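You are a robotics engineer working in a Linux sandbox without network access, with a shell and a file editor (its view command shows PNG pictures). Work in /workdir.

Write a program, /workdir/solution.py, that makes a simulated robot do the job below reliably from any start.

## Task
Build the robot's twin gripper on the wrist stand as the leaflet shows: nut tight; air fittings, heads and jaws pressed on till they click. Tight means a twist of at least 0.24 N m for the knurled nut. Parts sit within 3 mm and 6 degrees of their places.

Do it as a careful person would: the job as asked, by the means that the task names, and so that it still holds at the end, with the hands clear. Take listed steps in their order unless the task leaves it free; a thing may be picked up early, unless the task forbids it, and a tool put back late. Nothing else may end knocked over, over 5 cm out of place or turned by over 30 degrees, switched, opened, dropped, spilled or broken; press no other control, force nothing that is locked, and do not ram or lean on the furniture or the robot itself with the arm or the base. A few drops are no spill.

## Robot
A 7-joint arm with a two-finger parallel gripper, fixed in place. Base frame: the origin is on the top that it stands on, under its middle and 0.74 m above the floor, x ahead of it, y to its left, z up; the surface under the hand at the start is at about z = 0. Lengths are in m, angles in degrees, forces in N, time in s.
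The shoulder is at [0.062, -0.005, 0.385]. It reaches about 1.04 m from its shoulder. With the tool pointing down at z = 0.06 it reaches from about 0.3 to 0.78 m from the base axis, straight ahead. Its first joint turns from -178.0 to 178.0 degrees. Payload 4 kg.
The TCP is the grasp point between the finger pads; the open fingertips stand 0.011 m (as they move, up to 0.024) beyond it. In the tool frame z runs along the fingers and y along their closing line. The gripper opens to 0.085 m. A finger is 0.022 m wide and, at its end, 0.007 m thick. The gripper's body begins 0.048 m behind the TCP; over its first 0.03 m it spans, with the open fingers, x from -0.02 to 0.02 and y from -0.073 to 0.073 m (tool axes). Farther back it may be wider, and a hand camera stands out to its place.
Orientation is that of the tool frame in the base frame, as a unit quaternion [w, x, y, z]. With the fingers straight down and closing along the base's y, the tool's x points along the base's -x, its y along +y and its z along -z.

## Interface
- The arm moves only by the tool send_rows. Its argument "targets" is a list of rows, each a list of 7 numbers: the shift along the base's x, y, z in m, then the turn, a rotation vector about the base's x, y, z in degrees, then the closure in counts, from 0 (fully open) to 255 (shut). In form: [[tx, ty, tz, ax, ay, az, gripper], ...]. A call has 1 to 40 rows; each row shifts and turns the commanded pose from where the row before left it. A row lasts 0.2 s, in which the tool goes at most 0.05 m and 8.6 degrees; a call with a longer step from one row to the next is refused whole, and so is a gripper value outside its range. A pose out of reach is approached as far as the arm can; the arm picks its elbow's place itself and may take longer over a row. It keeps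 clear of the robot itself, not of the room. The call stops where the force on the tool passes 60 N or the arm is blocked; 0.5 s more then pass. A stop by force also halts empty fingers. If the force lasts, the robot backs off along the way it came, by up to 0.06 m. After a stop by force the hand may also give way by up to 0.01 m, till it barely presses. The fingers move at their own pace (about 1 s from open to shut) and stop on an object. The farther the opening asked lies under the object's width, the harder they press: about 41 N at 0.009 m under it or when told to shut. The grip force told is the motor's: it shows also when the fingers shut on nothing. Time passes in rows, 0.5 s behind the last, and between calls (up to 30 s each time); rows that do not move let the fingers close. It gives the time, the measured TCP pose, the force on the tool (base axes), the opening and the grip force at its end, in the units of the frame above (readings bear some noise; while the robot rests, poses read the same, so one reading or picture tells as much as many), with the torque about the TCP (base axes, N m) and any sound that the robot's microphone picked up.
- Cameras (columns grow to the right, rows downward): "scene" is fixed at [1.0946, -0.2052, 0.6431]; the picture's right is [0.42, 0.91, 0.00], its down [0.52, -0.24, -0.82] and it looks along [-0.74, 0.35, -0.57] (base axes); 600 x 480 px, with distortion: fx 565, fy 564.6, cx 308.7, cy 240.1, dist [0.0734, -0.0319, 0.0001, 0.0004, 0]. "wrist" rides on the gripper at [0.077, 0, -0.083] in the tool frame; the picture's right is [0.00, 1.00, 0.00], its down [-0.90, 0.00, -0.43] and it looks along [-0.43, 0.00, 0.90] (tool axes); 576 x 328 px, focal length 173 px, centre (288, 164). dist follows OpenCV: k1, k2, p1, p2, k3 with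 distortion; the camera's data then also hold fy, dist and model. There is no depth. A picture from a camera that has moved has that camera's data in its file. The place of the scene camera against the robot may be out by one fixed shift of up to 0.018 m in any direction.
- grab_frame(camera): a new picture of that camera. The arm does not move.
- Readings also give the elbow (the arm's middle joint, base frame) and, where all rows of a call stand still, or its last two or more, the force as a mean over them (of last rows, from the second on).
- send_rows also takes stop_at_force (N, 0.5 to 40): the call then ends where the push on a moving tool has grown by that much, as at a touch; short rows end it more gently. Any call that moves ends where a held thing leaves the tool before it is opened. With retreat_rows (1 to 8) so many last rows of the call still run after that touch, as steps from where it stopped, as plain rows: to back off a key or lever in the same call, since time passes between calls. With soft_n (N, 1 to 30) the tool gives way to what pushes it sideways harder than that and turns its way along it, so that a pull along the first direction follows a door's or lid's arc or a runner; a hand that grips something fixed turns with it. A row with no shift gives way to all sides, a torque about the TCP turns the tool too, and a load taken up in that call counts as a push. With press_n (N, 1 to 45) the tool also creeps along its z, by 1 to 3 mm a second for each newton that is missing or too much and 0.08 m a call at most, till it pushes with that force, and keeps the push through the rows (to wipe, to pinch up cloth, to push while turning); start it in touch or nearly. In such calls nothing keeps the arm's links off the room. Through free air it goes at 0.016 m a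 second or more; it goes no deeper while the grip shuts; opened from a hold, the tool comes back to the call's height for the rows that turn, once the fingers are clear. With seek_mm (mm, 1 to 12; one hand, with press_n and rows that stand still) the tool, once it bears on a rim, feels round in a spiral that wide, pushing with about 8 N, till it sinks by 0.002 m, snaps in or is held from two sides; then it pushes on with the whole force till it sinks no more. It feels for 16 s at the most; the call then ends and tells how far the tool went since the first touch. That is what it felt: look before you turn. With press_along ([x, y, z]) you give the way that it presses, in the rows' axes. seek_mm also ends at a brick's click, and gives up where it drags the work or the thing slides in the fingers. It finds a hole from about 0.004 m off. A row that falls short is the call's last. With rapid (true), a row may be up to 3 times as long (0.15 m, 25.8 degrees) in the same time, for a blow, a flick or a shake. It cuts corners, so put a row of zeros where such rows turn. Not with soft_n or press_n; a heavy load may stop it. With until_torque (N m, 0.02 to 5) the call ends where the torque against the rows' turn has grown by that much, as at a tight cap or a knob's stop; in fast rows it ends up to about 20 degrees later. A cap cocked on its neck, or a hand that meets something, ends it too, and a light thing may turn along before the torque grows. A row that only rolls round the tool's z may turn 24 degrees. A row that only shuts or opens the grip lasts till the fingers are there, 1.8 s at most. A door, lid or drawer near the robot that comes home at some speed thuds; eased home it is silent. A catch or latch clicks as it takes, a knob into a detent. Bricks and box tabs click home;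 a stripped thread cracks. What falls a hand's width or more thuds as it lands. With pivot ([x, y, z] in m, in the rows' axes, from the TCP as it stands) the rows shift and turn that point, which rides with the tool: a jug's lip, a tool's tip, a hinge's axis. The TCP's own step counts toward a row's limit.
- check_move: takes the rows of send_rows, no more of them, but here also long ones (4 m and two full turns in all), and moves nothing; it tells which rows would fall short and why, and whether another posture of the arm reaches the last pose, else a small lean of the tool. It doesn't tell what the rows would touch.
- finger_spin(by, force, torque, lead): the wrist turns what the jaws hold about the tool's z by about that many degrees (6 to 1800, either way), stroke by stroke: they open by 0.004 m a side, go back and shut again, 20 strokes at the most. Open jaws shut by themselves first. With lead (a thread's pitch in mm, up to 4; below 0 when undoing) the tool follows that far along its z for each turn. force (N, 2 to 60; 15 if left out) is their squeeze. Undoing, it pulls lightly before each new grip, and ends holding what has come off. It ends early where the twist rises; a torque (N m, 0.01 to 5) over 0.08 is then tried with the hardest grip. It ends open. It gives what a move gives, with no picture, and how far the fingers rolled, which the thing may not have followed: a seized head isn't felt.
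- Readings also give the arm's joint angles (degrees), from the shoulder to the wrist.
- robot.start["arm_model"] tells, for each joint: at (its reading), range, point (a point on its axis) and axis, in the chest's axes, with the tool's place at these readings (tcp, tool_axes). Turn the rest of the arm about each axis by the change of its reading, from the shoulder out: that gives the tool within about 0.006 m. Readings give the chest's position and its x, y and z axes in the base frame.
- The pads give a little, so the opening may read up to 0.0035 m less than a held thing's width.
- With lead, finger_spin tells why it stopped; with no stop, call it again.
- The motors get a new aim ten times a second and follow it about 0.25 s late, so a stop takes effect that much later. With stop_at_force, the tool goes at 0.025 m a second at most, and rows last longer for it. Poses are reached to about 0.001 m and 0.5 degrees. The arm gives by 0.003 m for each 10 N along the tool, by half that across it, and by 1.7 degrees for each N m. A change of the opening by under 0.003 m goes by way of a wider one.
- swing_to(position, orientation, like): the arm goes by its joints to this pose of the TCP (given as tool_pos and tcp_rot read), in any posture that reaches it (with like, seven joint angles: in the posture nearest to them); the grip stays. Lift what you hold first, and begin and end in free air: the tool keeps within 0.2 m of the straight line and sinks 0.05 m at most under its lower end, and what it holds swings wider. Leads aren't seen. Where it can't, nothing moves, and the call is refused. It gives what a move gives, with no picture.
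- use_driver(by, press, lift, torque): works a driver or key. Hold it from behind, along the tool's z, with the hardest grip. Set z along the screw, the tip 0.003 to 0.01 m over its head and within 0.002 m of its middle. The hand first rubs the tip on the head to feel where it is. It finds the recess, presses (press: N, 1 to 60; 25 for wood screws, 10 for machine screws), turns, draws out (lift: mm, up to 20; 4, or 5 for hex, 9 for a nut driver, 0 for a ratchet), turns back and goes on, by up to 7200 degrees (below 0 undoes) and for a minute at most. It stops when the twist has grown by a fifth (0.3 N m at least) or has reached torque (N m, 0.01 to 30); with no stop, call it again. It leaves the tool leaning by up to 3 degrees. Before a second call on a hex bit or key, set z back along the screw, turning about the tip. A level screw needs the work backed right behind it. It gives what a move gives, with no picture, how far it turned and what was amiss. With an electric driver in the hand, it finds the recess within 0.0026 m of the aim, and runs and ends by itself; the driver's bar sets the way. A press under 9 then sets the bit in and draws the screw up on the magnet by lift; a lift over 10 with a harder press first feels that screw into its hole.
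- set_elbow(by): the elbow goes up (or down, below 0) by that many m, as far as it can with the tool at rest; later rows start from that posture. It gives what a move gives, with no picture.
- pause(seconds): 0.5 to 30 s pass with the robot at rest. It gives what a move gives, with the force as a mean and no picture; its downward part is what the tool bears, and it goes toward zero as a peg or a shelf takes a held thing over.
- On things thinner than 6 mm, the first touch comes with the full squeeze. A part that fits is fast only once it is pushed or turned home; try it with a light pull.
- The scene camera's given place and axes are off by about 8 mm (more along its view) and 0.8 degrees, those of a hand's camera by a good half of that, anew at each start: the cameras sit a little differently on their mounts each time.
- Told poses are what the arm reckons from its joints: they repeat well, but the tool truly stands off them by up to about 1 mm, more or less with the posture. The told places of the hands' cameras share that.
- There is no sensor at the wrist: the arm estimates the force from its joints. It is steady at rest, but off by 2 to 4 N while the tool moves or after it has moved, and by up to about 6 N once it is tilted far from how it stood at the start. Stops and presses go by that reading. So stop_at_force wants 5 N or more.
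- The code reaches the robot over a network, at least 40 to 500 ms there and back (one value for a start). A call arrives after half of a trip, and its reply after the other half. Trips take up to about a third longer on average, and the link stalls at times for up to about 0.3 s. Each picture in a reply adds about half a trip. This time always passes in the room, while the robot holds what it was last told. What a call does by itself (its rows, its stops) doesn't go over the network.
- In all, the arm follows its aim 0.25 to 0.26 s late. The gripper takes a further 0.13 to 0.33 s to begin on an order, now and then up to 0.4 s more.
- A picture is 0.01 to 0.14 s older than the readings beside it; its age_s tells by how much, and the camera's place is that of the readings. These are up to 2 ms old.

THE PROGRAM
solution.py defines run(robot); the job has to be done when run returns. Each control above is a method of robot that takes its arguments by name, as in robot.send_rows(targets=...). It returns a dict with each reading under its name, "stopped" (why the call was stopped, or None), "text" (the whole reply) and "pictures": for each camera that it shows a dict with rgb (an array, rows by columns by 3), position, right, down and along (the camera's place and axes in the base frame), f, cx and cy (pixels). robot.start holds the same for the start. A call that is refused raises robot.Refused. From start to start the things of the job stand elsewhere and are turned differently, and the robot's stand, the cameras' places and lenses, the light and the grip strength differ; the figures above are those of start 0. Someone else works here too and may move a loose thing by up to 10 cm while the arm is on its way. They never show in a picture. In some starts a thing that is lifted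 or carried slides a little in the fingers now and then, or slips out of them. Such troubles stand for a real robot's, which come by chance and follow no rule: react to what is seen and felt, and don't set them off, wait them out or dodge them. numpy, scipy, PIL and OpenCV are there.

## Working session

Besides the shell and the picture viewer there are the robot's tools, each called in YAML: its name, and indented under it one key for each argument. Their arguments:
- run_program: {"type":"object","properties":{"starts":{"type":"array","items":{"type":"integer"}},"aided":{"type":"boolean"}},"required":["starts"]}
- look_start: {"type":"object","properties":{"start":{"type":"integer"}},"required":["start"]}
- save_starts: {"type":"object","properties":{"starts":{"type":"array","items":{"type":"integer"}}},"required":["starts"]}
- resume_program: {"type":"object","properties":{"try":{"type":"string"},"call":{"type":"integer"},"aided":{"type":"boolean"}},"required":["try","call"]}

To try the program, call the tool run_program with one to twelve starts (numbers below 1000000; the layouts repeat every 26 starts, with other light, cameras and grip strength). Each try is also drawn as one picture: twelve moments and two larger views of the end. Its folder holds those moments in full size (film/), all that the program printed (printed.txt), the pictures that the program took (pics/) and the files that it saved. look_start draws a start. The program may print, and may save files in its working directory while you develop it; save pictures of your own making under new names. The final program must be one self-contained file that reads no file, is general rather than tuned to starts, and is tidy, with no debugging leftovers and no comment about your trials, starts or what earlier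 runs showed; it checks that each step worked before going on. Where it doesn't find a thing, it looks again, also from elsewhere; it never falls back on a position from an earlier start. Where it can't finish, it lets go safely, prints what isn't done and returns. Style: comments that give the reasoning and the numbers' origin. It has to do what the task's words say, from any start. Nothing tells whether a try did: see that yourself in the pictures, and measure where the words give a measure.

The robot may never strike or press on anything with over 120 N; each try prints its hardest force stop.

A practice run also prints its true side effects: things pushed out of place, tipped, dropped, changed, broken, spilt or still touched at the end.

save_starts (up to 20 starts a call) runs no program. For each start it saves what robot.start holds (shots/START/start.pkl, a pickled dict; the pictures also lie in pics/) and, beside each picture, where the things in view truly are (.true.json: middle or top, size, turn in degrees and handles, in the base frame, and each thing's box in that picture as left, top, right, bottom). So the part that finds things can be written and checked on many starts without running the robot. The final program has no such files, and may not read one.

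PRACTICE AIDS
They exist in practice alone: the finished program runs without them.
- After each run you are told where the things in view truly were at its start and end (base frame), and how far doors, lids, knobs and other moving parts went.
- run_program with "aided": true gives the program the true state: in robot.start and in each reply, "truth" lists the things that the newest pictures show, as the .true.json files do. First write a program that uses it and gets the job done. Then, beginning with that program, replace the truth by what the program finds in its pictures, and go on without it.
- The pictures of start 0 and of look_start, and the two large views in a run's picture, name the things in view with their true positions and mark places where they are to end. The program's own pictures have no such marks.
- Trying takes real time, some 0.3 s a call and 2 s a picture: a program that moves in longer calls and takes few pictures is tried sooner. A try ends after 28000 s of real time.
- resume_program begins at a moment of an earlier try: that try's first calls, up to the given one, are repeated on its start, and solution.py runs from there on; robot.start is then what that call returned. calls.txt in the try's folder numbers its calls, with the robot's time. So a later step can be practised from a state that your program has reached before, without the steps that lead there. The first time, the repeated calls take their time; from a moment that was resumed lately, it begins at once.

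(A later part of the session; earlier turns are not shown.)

```bash
cd /workdir; ls; wc -l src/*.py
```

```text
build.sh
cfg.json
col.py
core.py
dev.py
ed.py
fitlib.py
kin.py
m1.py
m2.py
m3.py
m4.py
pics
runs
shots
solution.py
src
start0
summ.py
t1.py
t10.py
t11.py
t12.py
t13.py
t14.py
t15.py
t2.py
t3.py
t4.py
t5.py
t6.py
t7.py
t8.py
t9.py
tools.py
v
   100 src/10_geometry.py
    75 src/15_colours.py
   236 src/20_shapes.py
   248 src/30_vision.py
   149 src/35_things.py
   158 src/40_arm.py
   403 src/50_world.py
   148 src/60_room.py
   227 src/65_holds.py
   229 src/70_scout.py
   356 src/80_fitter.py
    11 src/90_run.py
    88 src/t_full.py
    20 src/t_post.py
    21 src/t_pull.py
    32 src/t_snap.py
    19 src/t_survey.py
  2520 total
```

```bash
cd /workdir; cat src/80_fitter.py
```

```text
# ------------------------------------------------------------------- the job

HOVER = 0.012           # the last look at a seat is taken from this far above the first touch
# The arm gives by 3 mm for each 10 N, so aiming this far below a seat presses with 13 N. A catch
# takes at about 3 N and opens as easily; less than this lets the opening fingers drag it open.
PRELOAD = 0.004
FELT_WITHIN = 0.0025    # the task allows 3 mm, and a touch tells a height to about 1 mm


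class Fitter(Scout):
    """Picks the parts up and fits them."""

    def __init__(self, robot):
        super().__init__(robot)
        self.plan = None            # by which the part in the hand was taken
        self.as_grasped = None      # its pose in the tool frame at that moment
        self.down_at_grasp = None   # in the tool frame

    def spin(self):
        return self.arm.stance(self.arm.aim)[5]

    def take(self, part, aside):
        """Grasps a part, if a last look from close by finds it where it was."""
        world = self.world
        plan, planned_at = plan_grasp(world, part, self.spin(), aside), part.pose
        if plan.hold is None:
            self.make_room(part, aside)
            raise Trouble(f"the {part.kind.name} was hemmed in")
        relative = plan.hold.frame @ plan.hold.tool
        self.arm.set_opening(plan.opening)
        self.travel(nudged(part.pose @ relative, plan.way_in * LOOK_OFF), plan.way_in)
        world.confirm(part, self.look())
        DEBUG("confirm", part, planned_at, plan)
        if part.pose is None or not alike(planned_at @ relative, part.pose @ relative, 0.005, 6):
            raise Trouble(f"the {part.kind.name} isn't where it was seen")
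        self.close_on(part, plan)

    def make_room(self, part, aside):
        """Puts the loose part that is nearest to this one aside."""
        near = [other for other in self.world.parts
                if other is not part and other.pose is not None and not other.seated
                and norm(other.middle - part.middle) < other.kind.shape.radius + 0.12]
        if aside or not near:
            raise Stuck(f"there is no way to grasp the {part.kind.name} where it is")
        self.fit(min(near, key=lambda other: norm(other.middle - part.middle)), aside=True)

    def close_on(self, part, plan):
        arm, hold = self.arm, plan.hold
        grasp = part.pose @ hold.frame @ hold.tool
        arm.move([nudged(grasp, plan.way_in * LOOK_OFF * 0.8)], 0.01)
        stopped = arm.move([grasp], 0.005, stop_at_force=10)
        if not stopped:
            arm.set_opening(0)
        DEBUG("closed", part, stopped)
        # The pads give, so the opening reads up to 3.5 mm less than the width.
        if stopped or not -3.7 < arm.opening / MM - hold.grip.width < 2.5:
            part.tries.append(grasp)
            arm.set_opening(plan.opening)
            arm.move([nudged(grasp, plan.way_in * LOOK_OFF)], 0.01)
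            self.world.forget(part)
            raise Trouble(f"the grasp on the {part.kind.name} failed")
        # The pads centre the part and square it; in their own plane it stays as it stood.
        seen = inverse(arm.pose) @ part.pose @ hold.frame
        frame = inverse(hold.tool)
        frame = turn("y", bearing(frame[::2, 2]) - bearing(seen[::2, 2])) @ frame
        frame[:3, 3] = seen[:3, 3] * [1, 0, 1]
        self.held, self.plan, self.down_at_grasp = part, plan, -arm.pose[2, :3]
        self.in_hand = self.as_grasped = frame @ inverse(hold.frame)
        self.world.views, part.tries = [], []
        # A hexagon can roll along the pads. With the part still down, one view tells how far.
        view = self.view()
        fits = [self.match_held(view, self.down_at_grasp, (0, along * MM, 0), (0.0003, MM, 1.5))
                for along in (0, -2, 2)]
        self.in_hand = self.as_grasped = max(fits, key=lambda fit: fit[0])[1]
        DEBUG("grasped", part, max(fits, key=lambda fit: fit[0]))

    def match_held(self, view, down, start, spread):
        """Fits the held part's motion between the pads: down, level, and a turn.

        Returns the share of its edges that fit, less a little for a great motion, and its pose.
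        """
        down = down * [1, 0, 1] / norm(down[::2])
        pads = shift(z=fingertip(view.opening) - 0.01)
        back = inverse(self.world.camera.mount)

        def in_hand(motion):
            offset = down * motion[0] + np.cross(down, [0, 1, 0]) * motion[1]
            return shift(*offset) @ pads @ turn("y", motion[2]) @ inverse(pads) @ self.as_grasped

        sighting = Sighting(view, self.held.kind.shape, lambda x: back @ in_hand(x + start), [])
        unknowns, share = fit_edges([sighting], spread, (4, 2.5, 1.5))
        motion = unknowns + start
        return share - np.abs(motion) @ (3, 20, 0.006), in_hand(motion), motion, share

    def refit_held(self, view):
        """Sees whether the part has slid or turned in the fingers since it was grasped."""
        downs = [-self.arm.pose[2, :3], self.down_at_grasp]
        still = self.match_held(view, downs[0], (0, 0, 0), (0.0005, 0.0003, 0.5))
        # One view hardly tells a distance, so it counts that a part can only slide down.
        starts = [(slide * MM, 0, 0) for slide in range(0, 31, 3)] + [
            (slide * MM, 0, degrees) for slide in (0, 4, 8) for degrees in (-16, -8, 8, 16)]
        slid = max((self.match_held(view, down, start, (0.002, 0.0003 + start[0] / 20, 3))
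                    for down in downs[:1 + (downs[0] @ downs[1] < 0.97)] for start in starts),
                   key=lambda fit: fit[0])
        # With more freedom a fit always meets some more edges.
        self.in_hand = (slid if slid[0] > still[0] + 0.12 else still)[1]
        DEBUG("held", self.held, still, slid)
        self.held.pose = self.arm.pose @ self.in_hand

    def let_go(self, pose):
        """Opens the fingers and takes the hand away from the part, which stays at this pose."""
        self.held.pose, self.held = pose, None
        self.arm.set_opening(max(self.arm.opening, self.plan.hold.grip.width * MM) + RELEASE)
        self.back_off()

    def hold_now(self):
        frame = self.plan.hold.frame
        return Hold(self.plan.hold.grip, frame, inverse(self.in_hand @ frame), 0)

    def set_down(self):
        """Puts the held part on a free spot, to be taken better from there."""
        goal = place_for(self.world, self.held, self.hold_now(), self.plan.pitch, self.spin())
        if goal is None:
            # It has turned too far in the fingers to be put down straight.
            self.in_hand = self.as_grasped
            goal = place_for(self.world, self.held, self.plan.hold, self.plan.pitch, self.spin())
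        if goal is None:
            raise Stuck(f"there is no place to put the {self.held.kind.name} down")
        self.travel(nudged(goal @ inverse(self.in_hand), UP * 0.025), UP)
        expected = self.in_hand
        self.refit_held(self.view())
        tool = goal @ inverse(self.in_hand)
        if pose_cost(self.room(), tool, Body(self.arm.opening), 0.003, [UP])[1] is None:
            tool = goal @ inverse(expected)
        self.arm.move([nudged(tool, UP * 0.02)], 0.006, 3)
        self.arm.move([nudged(tool, UP * -0.008)], 0.003, stop_at_force=8)
        self.check_hold()
        DEBUG("push", self.held, tool)
        self.let_go(goal)

    def seat_seen(self, part, view):
        """The part's seat, measured in this view on what it goes onto.

        Taken from the posture in which the part goes in, this cancels the arm's own errors.
        """
        world = self.world
        base, seat = world.base_of(part), world.seat_of(part)

        def motion(x):
            return seat @ shift(*x[:3]) @ turn("z", x[3]) @ inverse(seat)

        sightings = world.sightings(base, [view], lambda x: motion(x) @ base.pose)
        unknowns, share = fit_edges(sightings, (0.0015, 0.0015, 0.0007, 0.7), (4, 2.5, 1.5))
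        DEBUG("seat", part, unknowns, share)
        return motion(unknowns) @ seat

    def line_up(self, part):
        """Brings the held part just above its seat. Returns the tool's pose with it seated."""
        above = UP * (part.kind.lead_in * MM + HOVER)
        for _ in range(3):
            goal = best_release(self.room(), part.kind, self.hold_now(),
                                seat_goals(self.world, part), self.spin())[1]
            if goal is None:
                raise Trouble(f"the {part.kind.name} can't be fitted as it is held")
            self.travel(nudged(goal @ inverse(self.in_hand), above), UP)
            view = self.view()
            self.refit_held(view)
            # If it has slid further than this, the hand is brought into line anew.
            if alike(self.held.pose, nudged(goal, above), 0.005, 3):
                break
        twin = inverse(self.world.seat_of(part)) @ goal
        return self.seat_seen(part, view) @ twin @ inverse(self.in_hand)

    def push_home(self, part, tool):
        """Lowers the held part into its seat by feel.

        Returns how far above its seat it was felt to end, or None if it didn't go in.
        """
        arm, kind = self.arm, part.kind

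        def lower(goal, stride=0.002, **guard):
            arm.move([nudged(tool, UP * goal)], stride, **guard)
            self.check_hold()
            DEBUG("push", part, tool)
            return (arm.pose - tool)[2, 3]

        arm.sounds = ""
        lower(kind.lead_in * MM + 0.004, 0.004, stop_at_force=10)
        for force in (10, 15):
            # After a stop by force the hand gives way, which would pull a catch open again.
            # So for a part that clicks, the guarded moves end above the catch.
            height = lower(0.003 if kind.clicks else -PRELOAD, stop_at_force=force)
            if height < min(0.6 * kind.lead_in, 8) * MM or "snap" in arm.sounds:
                break
            # A chamfer pushes the hand toward the hole.
            aside = np.clip((arm.pose - arm.aim)[:3, 3] * [1.5, 1.5, 0], -0.002, 0.002)
            tool = nudged(tool, aside)
            lower(height + 0.002)
        else:
            return None
        if not kind.clicks:
            return height
        height = lower(height - PRELOAD if "snap" in arm.sounds else -PRELOAD)
        # The arm's give tells the push: it is kept up after the click, and doubled if none came.
        give = PRELOAD * (1 if "snap" in arm.sounds else 2)
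        if (arm.pose - arm.aim)[2, 3] < 0.7 * give:
            height = lower(max(height - give, -0.01))
        return 0 if "snap" in arm.sounds else height if abs(height) < FELT_WITHIN else None

    def insert(self, part):
        """Puts the held part in its seat. Returns whether that felt and sounded right."""
        arm, kind = self.arm, part.kind
        # What is least sure is where it sits along the pads, so later tries go to either side.
        for aside in (0, 0, 0.0015, -0.0015):
            tool = self.line_up(part)
            height = self.push_home(part, nudged(tool, np.cross(tool[:3, 1], UP) * aside))
            if height is not None:
                part.seated = True
                self.let_go(self.world.seat_of(part))
                clicked = "snap" in arm.sounds and "pop" not in arm.sounds
                return abs(height) < FELT_WITHIN and (clicked or not kind.clicks)
            arm.move([nudged(tool, UP * (kind.lead_in * MM + HOVER))], 0.004)
            self.check_hold()
        raise Trouble(f"the {kind.name} won't go into its seat")

    def tighten(self, nut):
        """Runs the nut down its thread till it is tight. Returns whether it went the whole way."""
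        arm, grip = self.arm, NUT.grips[0]
        # The fingertips start level with the knurl's lower edge, and follow it down.
        hold = Hold(grip, np.eye(4), shift(z=grip.low * MM + fingertip(grip.width * MM))
                    @ POINTING_DOWN, 0)
        arm.set_opening(grip.width * MM + 0.016)
        goal = best_release(self.room(), NUT, hold, seat_goals(self.world, nut), 0)[1]
        if goal is None:
            raise Stuck("the fingers can't get at the nut")
        self.travel(nudged(goal @ hold.tool, UP * 0.04), UP)
        twin = inverse(self.world.seat_of(nut)) @ goal
        tool = self.seat_seen(nut, self.view()) @ twin @ hold.tool
        arm.move([nudged(tool, UP * 0.02), tool], 0.005, stop_at_force=10)
        # A call turns it by about 1000 degrees, so three should do.
        for _ in range(4):
            arm.note(self.robot.finger_spin(by=1800, force=15, torque=NUT_TORQUE, lead=NUT_PITCH))
            arm.aim = arm.pose
            DEBUG("push", nut, tool)
            if tight := "torque asked" in arm.text:
                break
        travel = (tool - arm.pose)[2, 3]
        arm.set_opening(grip.width * MM + 0.016)
        self.back_off()
        if not tight:
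            self.world.forget(nut)
            raise Trouble("the nut doesn't get tight")
        nut.pose = nudged(self.world.seat_of(nut), UP * -NUT_TRAVEL)
        return abs(travel - NUT_TRAVEL) < FELT_WITHIN

    def looks_seated(self, part):
        """Whether a picture shows a fitted part in its seat."""
        view, pose = self.view(), part.pose
        fits = [fit_edges(self.world.sightings(part, [view],
                                               lambda x: nudged(pose, x + UP * raised)),
                          (0.001, 0.001, 0.002), (3, 2, 1.5)) + (raised,)
                for raised in np.arange(0, part.kind.lead_in + 5, 4) * MM]
        unknowns, share, raised = max(fits, key=lambda fit: fit[1] - 10 * fit[2])
        DEBUG("height", part, unknowns + UP * raised, share)
        # One view gives the height to some 3 mm, and mostly meets over 0.65 of the edges.
        return share > 0.55 and abs(unknowns[2] + raised) < 0.005

    def press(self, part):
        """Presses a part home with the fingertips. Returns whether they met it at its height."""
        arm, room, opening = self.arm, self.room(), part.kind.straddle * MM
        riders = [other for other in self.world.parts if other.seated and other.base is part.kind]
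        top = part.pose[2, 3] + part.kind.top * MM
        if part.kind.clicks and riders:
            top = riders[0].pose[2, 3] + riders[0].kind.top * MM
        # Closing across the bar, the hand is slim beside what stands on it.
        tools = [shift(*part.pose[:2, 3], top + fingertip(opening)) @ POINTING_DOWN
                 @ turn("z", side - bearing(self.world.stand.pose[:, 0])) for side in (0, 180)]
        tool = min(tools, key=lambda tool: pose_cost(room, nudged(tool, UP * 0.025),
                                                     Body(opening), 0.003, [UP])[0])
        arm.set_opening(opening)
        self.travel(nudged(tool, UP * 0.025), UP)
        if not arm.move([nudged(tool, UP * 0.003)], 0.003, stop_at_force=12):
            arm.move([nudged(tool, UP * -1.5 * PRELOAD)], 0.002)
        height = (arm.pose - tool)[2, 3]
        DEBUG("pressed", part, tool)
        arm.move([nudged(tool, UP * 0.025)], 0.006)
        self.back_off()
        return abs(height) < FELT_WITHIN

    def find(self, part):
        """Looks for a lost part, which may have stayed in its seat or fallen into it."""
        self.recover(part)
        found, seat = part.pose, self.world.seat_of(part)
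        if any(alike(found, seat @ twin, 0.008, 15) for twin in part.kind.twins(reversed_too=True)):
            part.pose = seat
            part.seated = self.world.is_next(part) and self.press(part)
            part.pose = seat if part.seated else found

    def fit(self, part, aside=False):
        """Does a step of the leaflet, or only puts a part aside; after a mishap it tries again."""
        while part.attempts < 16:
            part.attempts += 1
            try:
                if self.held:
                    self.set_down()
                if part.pose is None:
                    self.find(part)
                sure = True
                if not part.seated:
                    self.take(part, aside)
                    if not self.plan.to_seat:
                        self.set_down()
                        if aside:
                            return
                        continue
                    sure = self.insert(part)
                if part.kind is NUT:
                    sure = self.tighten(part)
                if (sure and self.looks_seated(part)) or self.press(part):
                    part.done = True
                    return
                self.world.forget(part)
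                raise Trouble(f"the {part.kind.name} didn't stay in its seat")
            except Trouble as trouble:
                print(f"Trying again: {trouble}.")
        raise Stuck(f"the {part.kind.name} couldn't be fitted")

    def assemble(self):
        """Does the leaflet's steps in their order."""
        for part in self.world.parts:
            if part.done:
                continue
            DEBUG("step", part)
            for other in hemmed_in(self.world, self.spin()) if part.kind is BAR else ():
                with contextlib.suppress(Stuck):
                    self.fit(other, aside=True)
            self.fit(part)
        # If any catch was heard to open, all are pressed once more: the heads by their jaws.
        for part in self.world.parts if self.arm.heard_a_pop else ():
            if part.kind.clicks and part.base is BAR and not self.press(part):
                self.world.forget(part)
                self.fit(part)

    def withdraw(self):
        """Leaves nothing in the hand, and the hand clear of everything."""
        if self.held:
            with contextlib.suppress(Trouble, Stuck):
                self.set_down()
        if self.held:
            # With no free spot to be had, it goes straight down till it rests on something.
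            self.arm.move([nudged(self.arm.aim, UP * -self.arm.aim[2, 3])], 0.005, stop_at_force=8)
            self.let_go(self.arm.pose @ self.in_hand)
        if self.world.wall is not None:
            self.back_off()
```

```bash
cd /workdir; cat src/10_geometry.py src/35_things.py src/40_arm.py
```

```text
"""Builds the twin gripper on the wrist stand, in the order of the leaflet.

Everything on the table is known by its shape alone. The hand camera finds each
thing by its colours, then fits its edges. The same shapes serve to plan grasps
and paths that touch nothing else. Every step is checked by what the robot
feels, hears and sees; a part that has been moved or has slipped out is looked
for again, stood up if need be, and fitted anew.

Lengths are in m and angles in degrees, except that shapes are written in mm.
Poses are 4 x 4 matrices.
"""
import contextlib
import copy
import itertools
from dataclasses import dataclass, field
from functools import cached_property, lru_cache, partial

import cv2
import numpy as np
from scipy.spatial import ConvexHull
from scipy.spatial.distance import cdist
from scipy.spatial.transform import Rotation

MM = 0.001
UP = np.array([0.0, 0.0, 1.0])
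norm = np.linalg.norm


class Trouble(Exception):
    """Something went wrong that another try may mend; the message says what."""


class Stuck(Exception):
    """There is no way to go on; the message says why."""


# ---------------------------------------------------------------- geometry

def shift(x=0.0, y=0.0, z=0.0):
    pose = np.eye(4)
    pose[:3, 3] = x, y, z
    return pose


def turn(axis, degrees):
    i, j = {"x": (1, 2), "y": (2, 0), "z": (0, 1)}[axis]
    cos, sin = np.cos(np.radians(degrees)), np.sin(np.radians(degrees))
    pose = np.eye(4)
    pose[i, i], pose[i, j], pose[j, i], pose[j, j] = cos, -sin, sin, cos
    return pose


def twist(offset, rotation_vector):
    pose = shift(*offset)
    pose[:3, :3] = cv2.Rodrigues(np.radians(np.array(rotation_vector, float)))[0]
    return pose


def inverse(pose):
    back = np.eye(4)
    back[:3, :3] = pose[:3, :3].T
    back[:3, 3] = -pose[:3, 3] @ pose[:3, :3]
    return back


def moved(pose, points):
    return points @ pose[:3, :3].T + pose[:3, 3]


def step_between(a, b):
    """The shift and the rotation vector, both in base axes, from pose a to pose b."""
    rotation = Rotation.from_matrix(b[:3, :3] @ a[:3, :3].T)
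    return b[:3, 3] - a[:3, 3], rotation.as_rotvec(degrees=True)


def nudged(pose, offset, rotation_vector=(0, 0, 0)):
    """The pose shifted, and turned about its own origin, in base axes."""
    result = twist(pose[:3, 3] + offset, rotation_vector)
    result[:3, :3] = result[:3, :3] @ pose[:3, :3]
    return result


def alike(a, b, distance, degrees):
    """Whether two poses are within this distance and this angle of each other."""
    offset, rotation = step_between(a, b)
    return norm(offset) < distance and norm(rotation) < degrees


def bearing(vector):
    return np.degrees(np.arctan2(vector[1], vector[0]))


def wrapped(degrees):
    return (degrees + 180) % 360 - 180


def angle_of(cosine):
    return np.degrees(np.arccos(np.clip(cosine, -1, 1)))


# ------------------------------------------------------------------ things

@dataclass(eq=False)
class Grip:
    """A way to hold a part. In the grip's own frame the pads close along y, on the z axis."""
    frame: np.ndarray       # in the part's frame
    width: float            # in mm, like the heights
    low: float              # the stretch of the axis that the pads can bear on
    high: float
    cost: float = 0         # how much worse than the best way it holds
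    free_below: float = -99     # the fingers stay above this height, where the part is wider


def end_grips(length, reach, rolls=(0,)):
    """Grips by the two ends. They can't stand a fallen part up, but get it out of a corner."""
    return tuple(Grip(shift(z=length / 2 * MM) @ turn("z", roll) @ turn("x", side),
                      length, -reach, reach) for side in (90, -90) for roll in rolls)


@dataclass(eq=False)
class Kind:
    name: str
    shape: Shape
    period: int                 # it looks the same after this turn; 15 stands for round
    grips: tuple = ()
    falls: tuple = ()           # (axis, degrees) of the other ways it can come to lie
    reversible: bool = False    # whether it is the same upside down
    clicks: bool = False
    sunk: float = 0             # mm: how much of it the fingers must leave free at its seat
    lead_in: float = 0          # mm: how far above its seat it first meets the assembly
    top: float = 0              # mm: the height at which the fingertips can press on it
    straddle: float = 0         # mm: their opening for that, to clear the stud or span the tenons

    def lying(self, attitude):
        """Its pose when turned so and touching the table, with its middle over 0."""
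        x, y, _ = moved(attitude, self.shape.middle)
        return shift(-x, -y, -moved(attitude, self.shape.corners)[:, 2].min()) @ attitude

    def rests(self):
        """The ways it can rest on the table, upright first."""
        return [self.lying(turn(axis, degrees)) for axis, degrees in (("x", 0),) + self.falls]

    def attitudes(self):
        """All the ways it can be tipped, some 20 degrees apart."""
        result = []
        for tilt in range(0, 91 if self.reversible else 181, 18):
            count = np.ceil(np.sin(np.radians(tilt)) * self.period / 22.5 + 0.01)
            result += [self.lying(turn("y", tilt) @ turn("z", roll))
                       for roll in np.arange(count) * self.period / count]
        return result

    @property
    def end_for_end(self):
        return shift(z=2 * self.shape.middle[2]) @ turn("y", 180)

    def is_upright(self, pose):
        return (abs(pose[2, 2]) if self.reversible else pose[2, 2]) > 0.5

    def lies_flat(self, pose):
        return np.abs(pose[2, :3]).max() > 0.9999 and moved(pose, self.shape.corners)[:, 2].min() < MM

    def rolled_level(self, pose):
        """For a round kind, the same pose with its y level."""
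        return pose @ turn("z", bearing(pose[2]) * (self.period == 15))

    def mistakable(self, pose):
        """A pose, and others that differ from it in their edges more than in their colours."""
        result = [pose]
        if self.period == 180 and self.shape.radius < 0.03:
            result += [pose @ turn("z", degrees) for degrees in (45, 90, 135)
                       if abs(pose[2, 2]) > 0.9]
        if abs(pose[2, 2]) < 0.9 and not self.reversible:
            result.append(pose @ self.end_for_end)
        return result

    def twins(self, reversed_too=False):
        """The motions that map it onto itself."""
        turns = [turn("z", degrees) for degrees in range(0, 360, self.period)]
        if reversed_too and self.reversible:
            turns += [self.end_for_end @ one for one in turns]
        return turns


@dataclass(eq=False)
class Thing:
    kind: Kind
    pose: np.ndarray = None     # None while it isn't known
    base: Kind = None           # what it goes onto
    seat: np.ndarray = None     # where it belongs, in the stand's frame
    seated: bool = False
    done: bool = False          # seated, fast and checked
    attempts: int = 0
    last_seen: np.ndarray = None
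    tries: list = field(default_factory=list)       # tool poses from which a grasp failed

    @property
    def middle(self):
        return moved(self.pose, self.kind.shape.middle)


SIDE, END, OVER = ("y", 90), ("x", 90), ("y", 180)
ALONG_X, ALONG_Y = turn("z", -90), np.eye(4)        # the closing line, in the part's frame
LEAFLET = Kind("leaflet", leaflet_shape(), 360)
STAND = Kind("wrist stand", stand_shape(), 180)
HOLDER = Kind("dowel holder", holder_shape(), 180)
MOUNT = Kind("robot's mount", mount_shape(), 360)
THICK_DOWEL, THIN_DOWEL = (
    Kind(name, dowel_shape(width / 2), 15,
         (Grip(ALONG_Y, width, 1.5, 30.5), end_grips(32, width / 2 - 1)[0]), (SIDE,),
         reversible=True, sunk=13, lead_in=13, top=32)
    for name, width in (("thick dowel", 16), ("thin dowel", 12)))
BAR = Kind("carrier bar", bar_shape(), 360,
           tuple(Grip(shift(offset * MM) @ turn("z", side), 44, 0, 12, abs(offset) / 15)
                 for side in (0, 180) for offset in (0, 20, -20, 40, -40, 70, -70, 105, -105)),
           (("x", 180),), lead_in=36, top=12, straddle=18)
WASHER = Kind("thick washer", washer_shape(), 15, (Grip(ALONG_Y, 30, 0, 10), end_grips(10, 14)[0]),
              (SIDE,), reversible=True, lead_in=24, top=10, straddle=18)
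NUT = Kind("knurled nut", nut_shape(), 15, (Grip(ALONG_Y, 35.5, 9, 22), *end_grips(22, 10)),
           (SIDE, OVER), sunk=6, lead_in=5, top=22, straddle=18)
# The fingers close on a fitting's cap or on its hexagon, which is 15 to 18 mm across.
FITTING = Kind("air fitting", fitting_shape(), 15,
               (Grip(ALONG_Y, 16.5, 22, 37), *end_grips(37, 3)), (SIDE, OVER),
               clicks=True, sunk=11, lead_in=10, top=37)
BLUE_HEAD, ORANGE_HEAD = (
    Kind(colour + " gripper head", head_shape(colour), 180,
         (Grip(ALONG_X, 42, 4, 31), Grip(ALONG_Y, 64.3, 45, 54, cost=8, free_below=45.5)),
         (SIDE, END, OVER), clicks=True, sunk=16, lead_in=9, top=55, straddle=49)
    for colour in ("blue", "orange"))
BLACK_JAW, WHITE_JAW = (
    Kind(colour + " vee jaw", jaw_shape(colour), 180,
         (Grip(ALONG_X, 28, 12, 43), Grip(ALONG_Y, 18, 2, 18, cost=1),
          *(Grip(shift(x * MM), 18, 2, 43, cost=3) for x in (-12, 12)), *end_grips(44, 8, (0, 90))),
         (END, SIDE, OVER), clicks=True, lead_in=11, top=44)
    for colour in ("black", "white"))

# The leaflet's steps: each part, what it goes onto, and its seat in the stand's frame (mm, from
# the shapes and from where the parts come to rest). The nut's is where it meets the thread.
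STEPS = [(kind, base, shift(x * MM, y * MM, z * MM)) for kind, base, x, y, z in (
    (THICK_DOWEL, STAND, -31, 0, 47), (THIN_DOWEL, STAND, 31, 0, 47), (BAR, STAND, 0, 0, 60),
    (WASHER, BAR, 0, 0, 72), (NUT, BAR, 0, 0, 91),
    (FITTING, BAR, -113, 0, 62), (FITTING, BAR, 113, 0, 62),
    (BLUE_HEAD, BAR, -69, 0, 72), (ORANGE_HEAD, BAR, 69, 0, 72),
    (BLACK_JAW, BLUE_HEAD, -69, -28, 116), (BLACK_JAW, BLUE_HEAD, -69, 28, 116),
    (WHITE_JAW, ORANGE_HEAD, 69, -28, 116), (WHITE_JAW, ORANGE_HEAD, 69, 28, 116))]
NUT_TRAVEL = 0.009      # six turns of its thread take it down onto the washer
NUT_PITCH = 1.5         # mm
NUT_TORQUE = 0.3        # N m: a quarter over what the task asks


# --------------------------------------------------------------------- arm

# The arm's lengths, read off its arm_model: shoulder to elbow, elbow to wrist, wrist to TCP.
SHOULDER = np.array([0.06, 0.0, 0.385])
UPPER_ARM, FOREARM, WRIST_TO_TCP = 0.4208, 0.3143, 0.3095
FULL_OPENING = 0.085
OPENING_PER_COUNT = 0.000337        # measured; close to the same all along the stroke
POINTING_DOWN = turn("x", 180)


def stance_of(pose):
    """A tool pose in terms that suit the arm, so that paths straight in them are easy for it.

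    They are the wrist's bearing and distance from the shoulder's axis, the TCP's height,
    the tool's lean (two parts of a rotation vector) and its spin. At spin 0 the hand
    camera faces away from the robot; the last joint ends at a spin of about 175.
    """
    wrist = pose[:3, 3] - WRIST_TO_TCP * pose[:3, 2] - SHOULDER
    local = turn("z", -bearing(wrist)) @ pose
    hinge = np.array([local[1, 2], -local[0, 2], 0])
    lean = hinge / max(norm(hinge), 1e-9) * angle_of(-local[2, 2])
    spin = bearing((twist((0, 0, 0), -lean) @ local)[:, 0])
    return np.array([bearing(wrist), norm(wrist[:2]), pose[2, 3], lean[0], lean[1], spin])


def pose_of(stance):
    heading, distance, height, lean_x, lean_y, spin = stance
    pose = (turn("z", heading) @ twist((distance, 0, 0), (lean_x, lean_y, 0))
            @ turn("z", spin) @ POINTING_DOWN)
    pose[:2, 3] += SHOULDER[:2] + WRIST_TO_TCP * pose[:2, 2]
    pose[2, 3] = height
    return pose


def elbow_and_wrist(pose, strict=True):
    """Where they are with the elbow straight up; if strict, None near a joint's end."""
    wrist = pose[:3, 3] - WRIST_TO_TCP * pose[:3, 2]
    span = norm(wrist - SHOULDER)
    # These spans bend the elbow by 140 and 15 degrees; its range is 2 to 145.
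    if strict and not 0.271 < span < 0.729:
        return None
    out = (wrist - SHOULDER) / span
    up = np.array([0, 0, 1]) - out[2] * out
    along = (UPPER_ARM ** 2 - FOREARM ** 2 + span ** 2) / (2 * span)
    elbow = SHOULDER + along * out + abs(UPPER_ARM ** 2 - along ** 2) ** 0.5 * up / norm(up)
    # The wrist bends by 117 degrees at most.
    if strict and angle_of((wrist - elbow) @ pose[:3, 2] / FOREARM) > 110:
        return None
    return elbow, wrist


def paced(poses, stride, swing):
    """Poses along the given ones, a row apart, that start and end gently.

    A row covers at most `stride` m and `swing` degrees.
    """
    steps = [step_between(a, b) for a, b in zip(poses, poses[1:])]
    marks = np.cumsum([0] + [max(norm(s) / stride, norm(r) / swing, 1e-6) for s, r in steps])
    count = max(1, int(marks[-1]))
    while True:
        pace = np.minimum(np.minimum(np.arange(1, count + 1), np.arange(count, 0, -1)) / 3, 1)
        if pace.sum() >= marks[-1]:
            break
        count += 1
    result = []
    for mark in np.cumsum(pace) / pace.sum() * marks[-1]:
        i = min(np.searchsorted(marks, mark) - 1, len(steps) - 1)
        part = (mark - marks[i]) / (marks[i + 1] - marks[i])
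        result.append(nudged(poses[i], steps[i][0] * part, steps[i][1] * part))
    return result


class Arm:
    """The robot's controls, in terms of tool poses."""

    def __init__(self, robot):
        self.robot = robot
        self.closure = 0
        self.sounds, self.heard_a_pop = "", False      # a catch snaps shut and pops open
        self.note(robot.start)
        self.aim = self.pose        # the commanded pose, which the rows shift

    def note(self, reply):
        w, x, y, z = reply["tcp_rot"]
        self.pose = shift(*reply["tool_pos"])
        self.pose[:3, :3] = Rotation.from_quat([x, y, z, w]).as_matrix()
        self.opening = reply["width"]
        self.joints = reply["joint angles"]
        self.elbow = np.array(reply["elbow"])
        self.force = np.array(reply["wrist_force"])  # DEV
        self.sounds += str(reply.get("heard") or "")
        self.heard_a_pop |= "pop" in self.sounds
        self.text = reply["text"]
        return reply["stopped"]

    def follow(self, poses, **guard):
        """Goes through the poses, one a row. Returns why it stopped early, or None."""
        for first in range(0, len(poses), 40):
            path = [self.aim] + poses[first:first + 40]
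            rows = [[*map(float, np.concatenate(step_between(a, b))), self.closure]
                    for a, b in zip(path, path[1:])]
            stopped = self.note(self.robot.send_rows(targets=rows, **guard))
            if stopped and "row's line" in self.text:
                line = paced(path, 0.2 * MM, 0.2)
                self.aim = min(line, key=lambda pose: norm((pose - self.pose)[:3, 3]))
            else:
                self.aim = self.pose if stopped else path[-1]
            if stopped:
                return stopped
        return None

    def move(self, poses, stride, swing=4, **guard):
        """Goes along the poses at `stride` m and `swing` degrees a row."""
        return self.follow(paced([self.aim] + poses, stride, swing), **guard)

    def set_opening(self, opening):
        self.closure = int(np.clip(round((FULL_OPENING - opening) / OPENING_PER_COUNT), 0, 255))
        return self.follow([self.aim])

    def trust_readings(self):
        """In free air the tool is where it was sent, give or take 0.6 mm and a slow drift."""
        offset, rotation = step_between(self.aim, self.pose)
        share = 1 if norm(offset) > 3 * MM or norm(rotation) > 1.5 else 0.3
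        self.aim = nudged(self.aim, offset * share, rotation * share)

    def mend_posture(self):
        """Turning the tool swings the elbow out, or winds up the wrist where that is straight.

        The plans count on the elbow being up and on the fifth joint being near 0.
        """
        elbow, wrist = elbow_and_wrist(self.pose, strict=False)
        for _ in range(3):
            # With the wrist straight, raising the elbow would wind it up all the more.
            if norm(self.elbow - elbow) > (0.05 if abs(self.joints[5]) > 20 else 0.1):
                self.note(self.robot.set_elbow(by=0.3))
        heading, _, _, lean_x, lean_y, spin = self.stance(self.pose)
        if abs(self.joints[4]) > 60 + abs(lean_x):
            pitch = angle_of((elbow - SHOULDER)[2] / UPPER_ARM)
            bend = angle_of((elbow - SHOULDER) @ (wrist - elbow) / UPPER_ARM / FOREARM)
            like = heading, pitch, 0, bend, 0, 180 - pitch - bend + lean_y, spin
            quaternion = np.roll(Rotation.from_matrix(self.pose[:3, :3]).as_quat(), 1)
            with contextlib.suppress(self.robot.Refused):
                self.note(self.robot.swing_to(position=self.pose[:3, 3].tolist(),
                                              orientation=quaternion.tolist(),
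                                              like=[*map(float, like)]))
                self.aim = self.pose

    def stance(self, pose):
        """The stance of a pose near the present one, with the spin wound as it is now."""
        stance = stance_of(pose)
        now = stance_of(self.pose)[5]
        # Past a half turn, the last joint's side tells which way it is wound.
        if abs(now) > 150 and now * self.joints[6] < 0:
            now -= 360 * np.sign(now)
        stance[5] = now + wrapped(stance[5] - now)
        return stance
```

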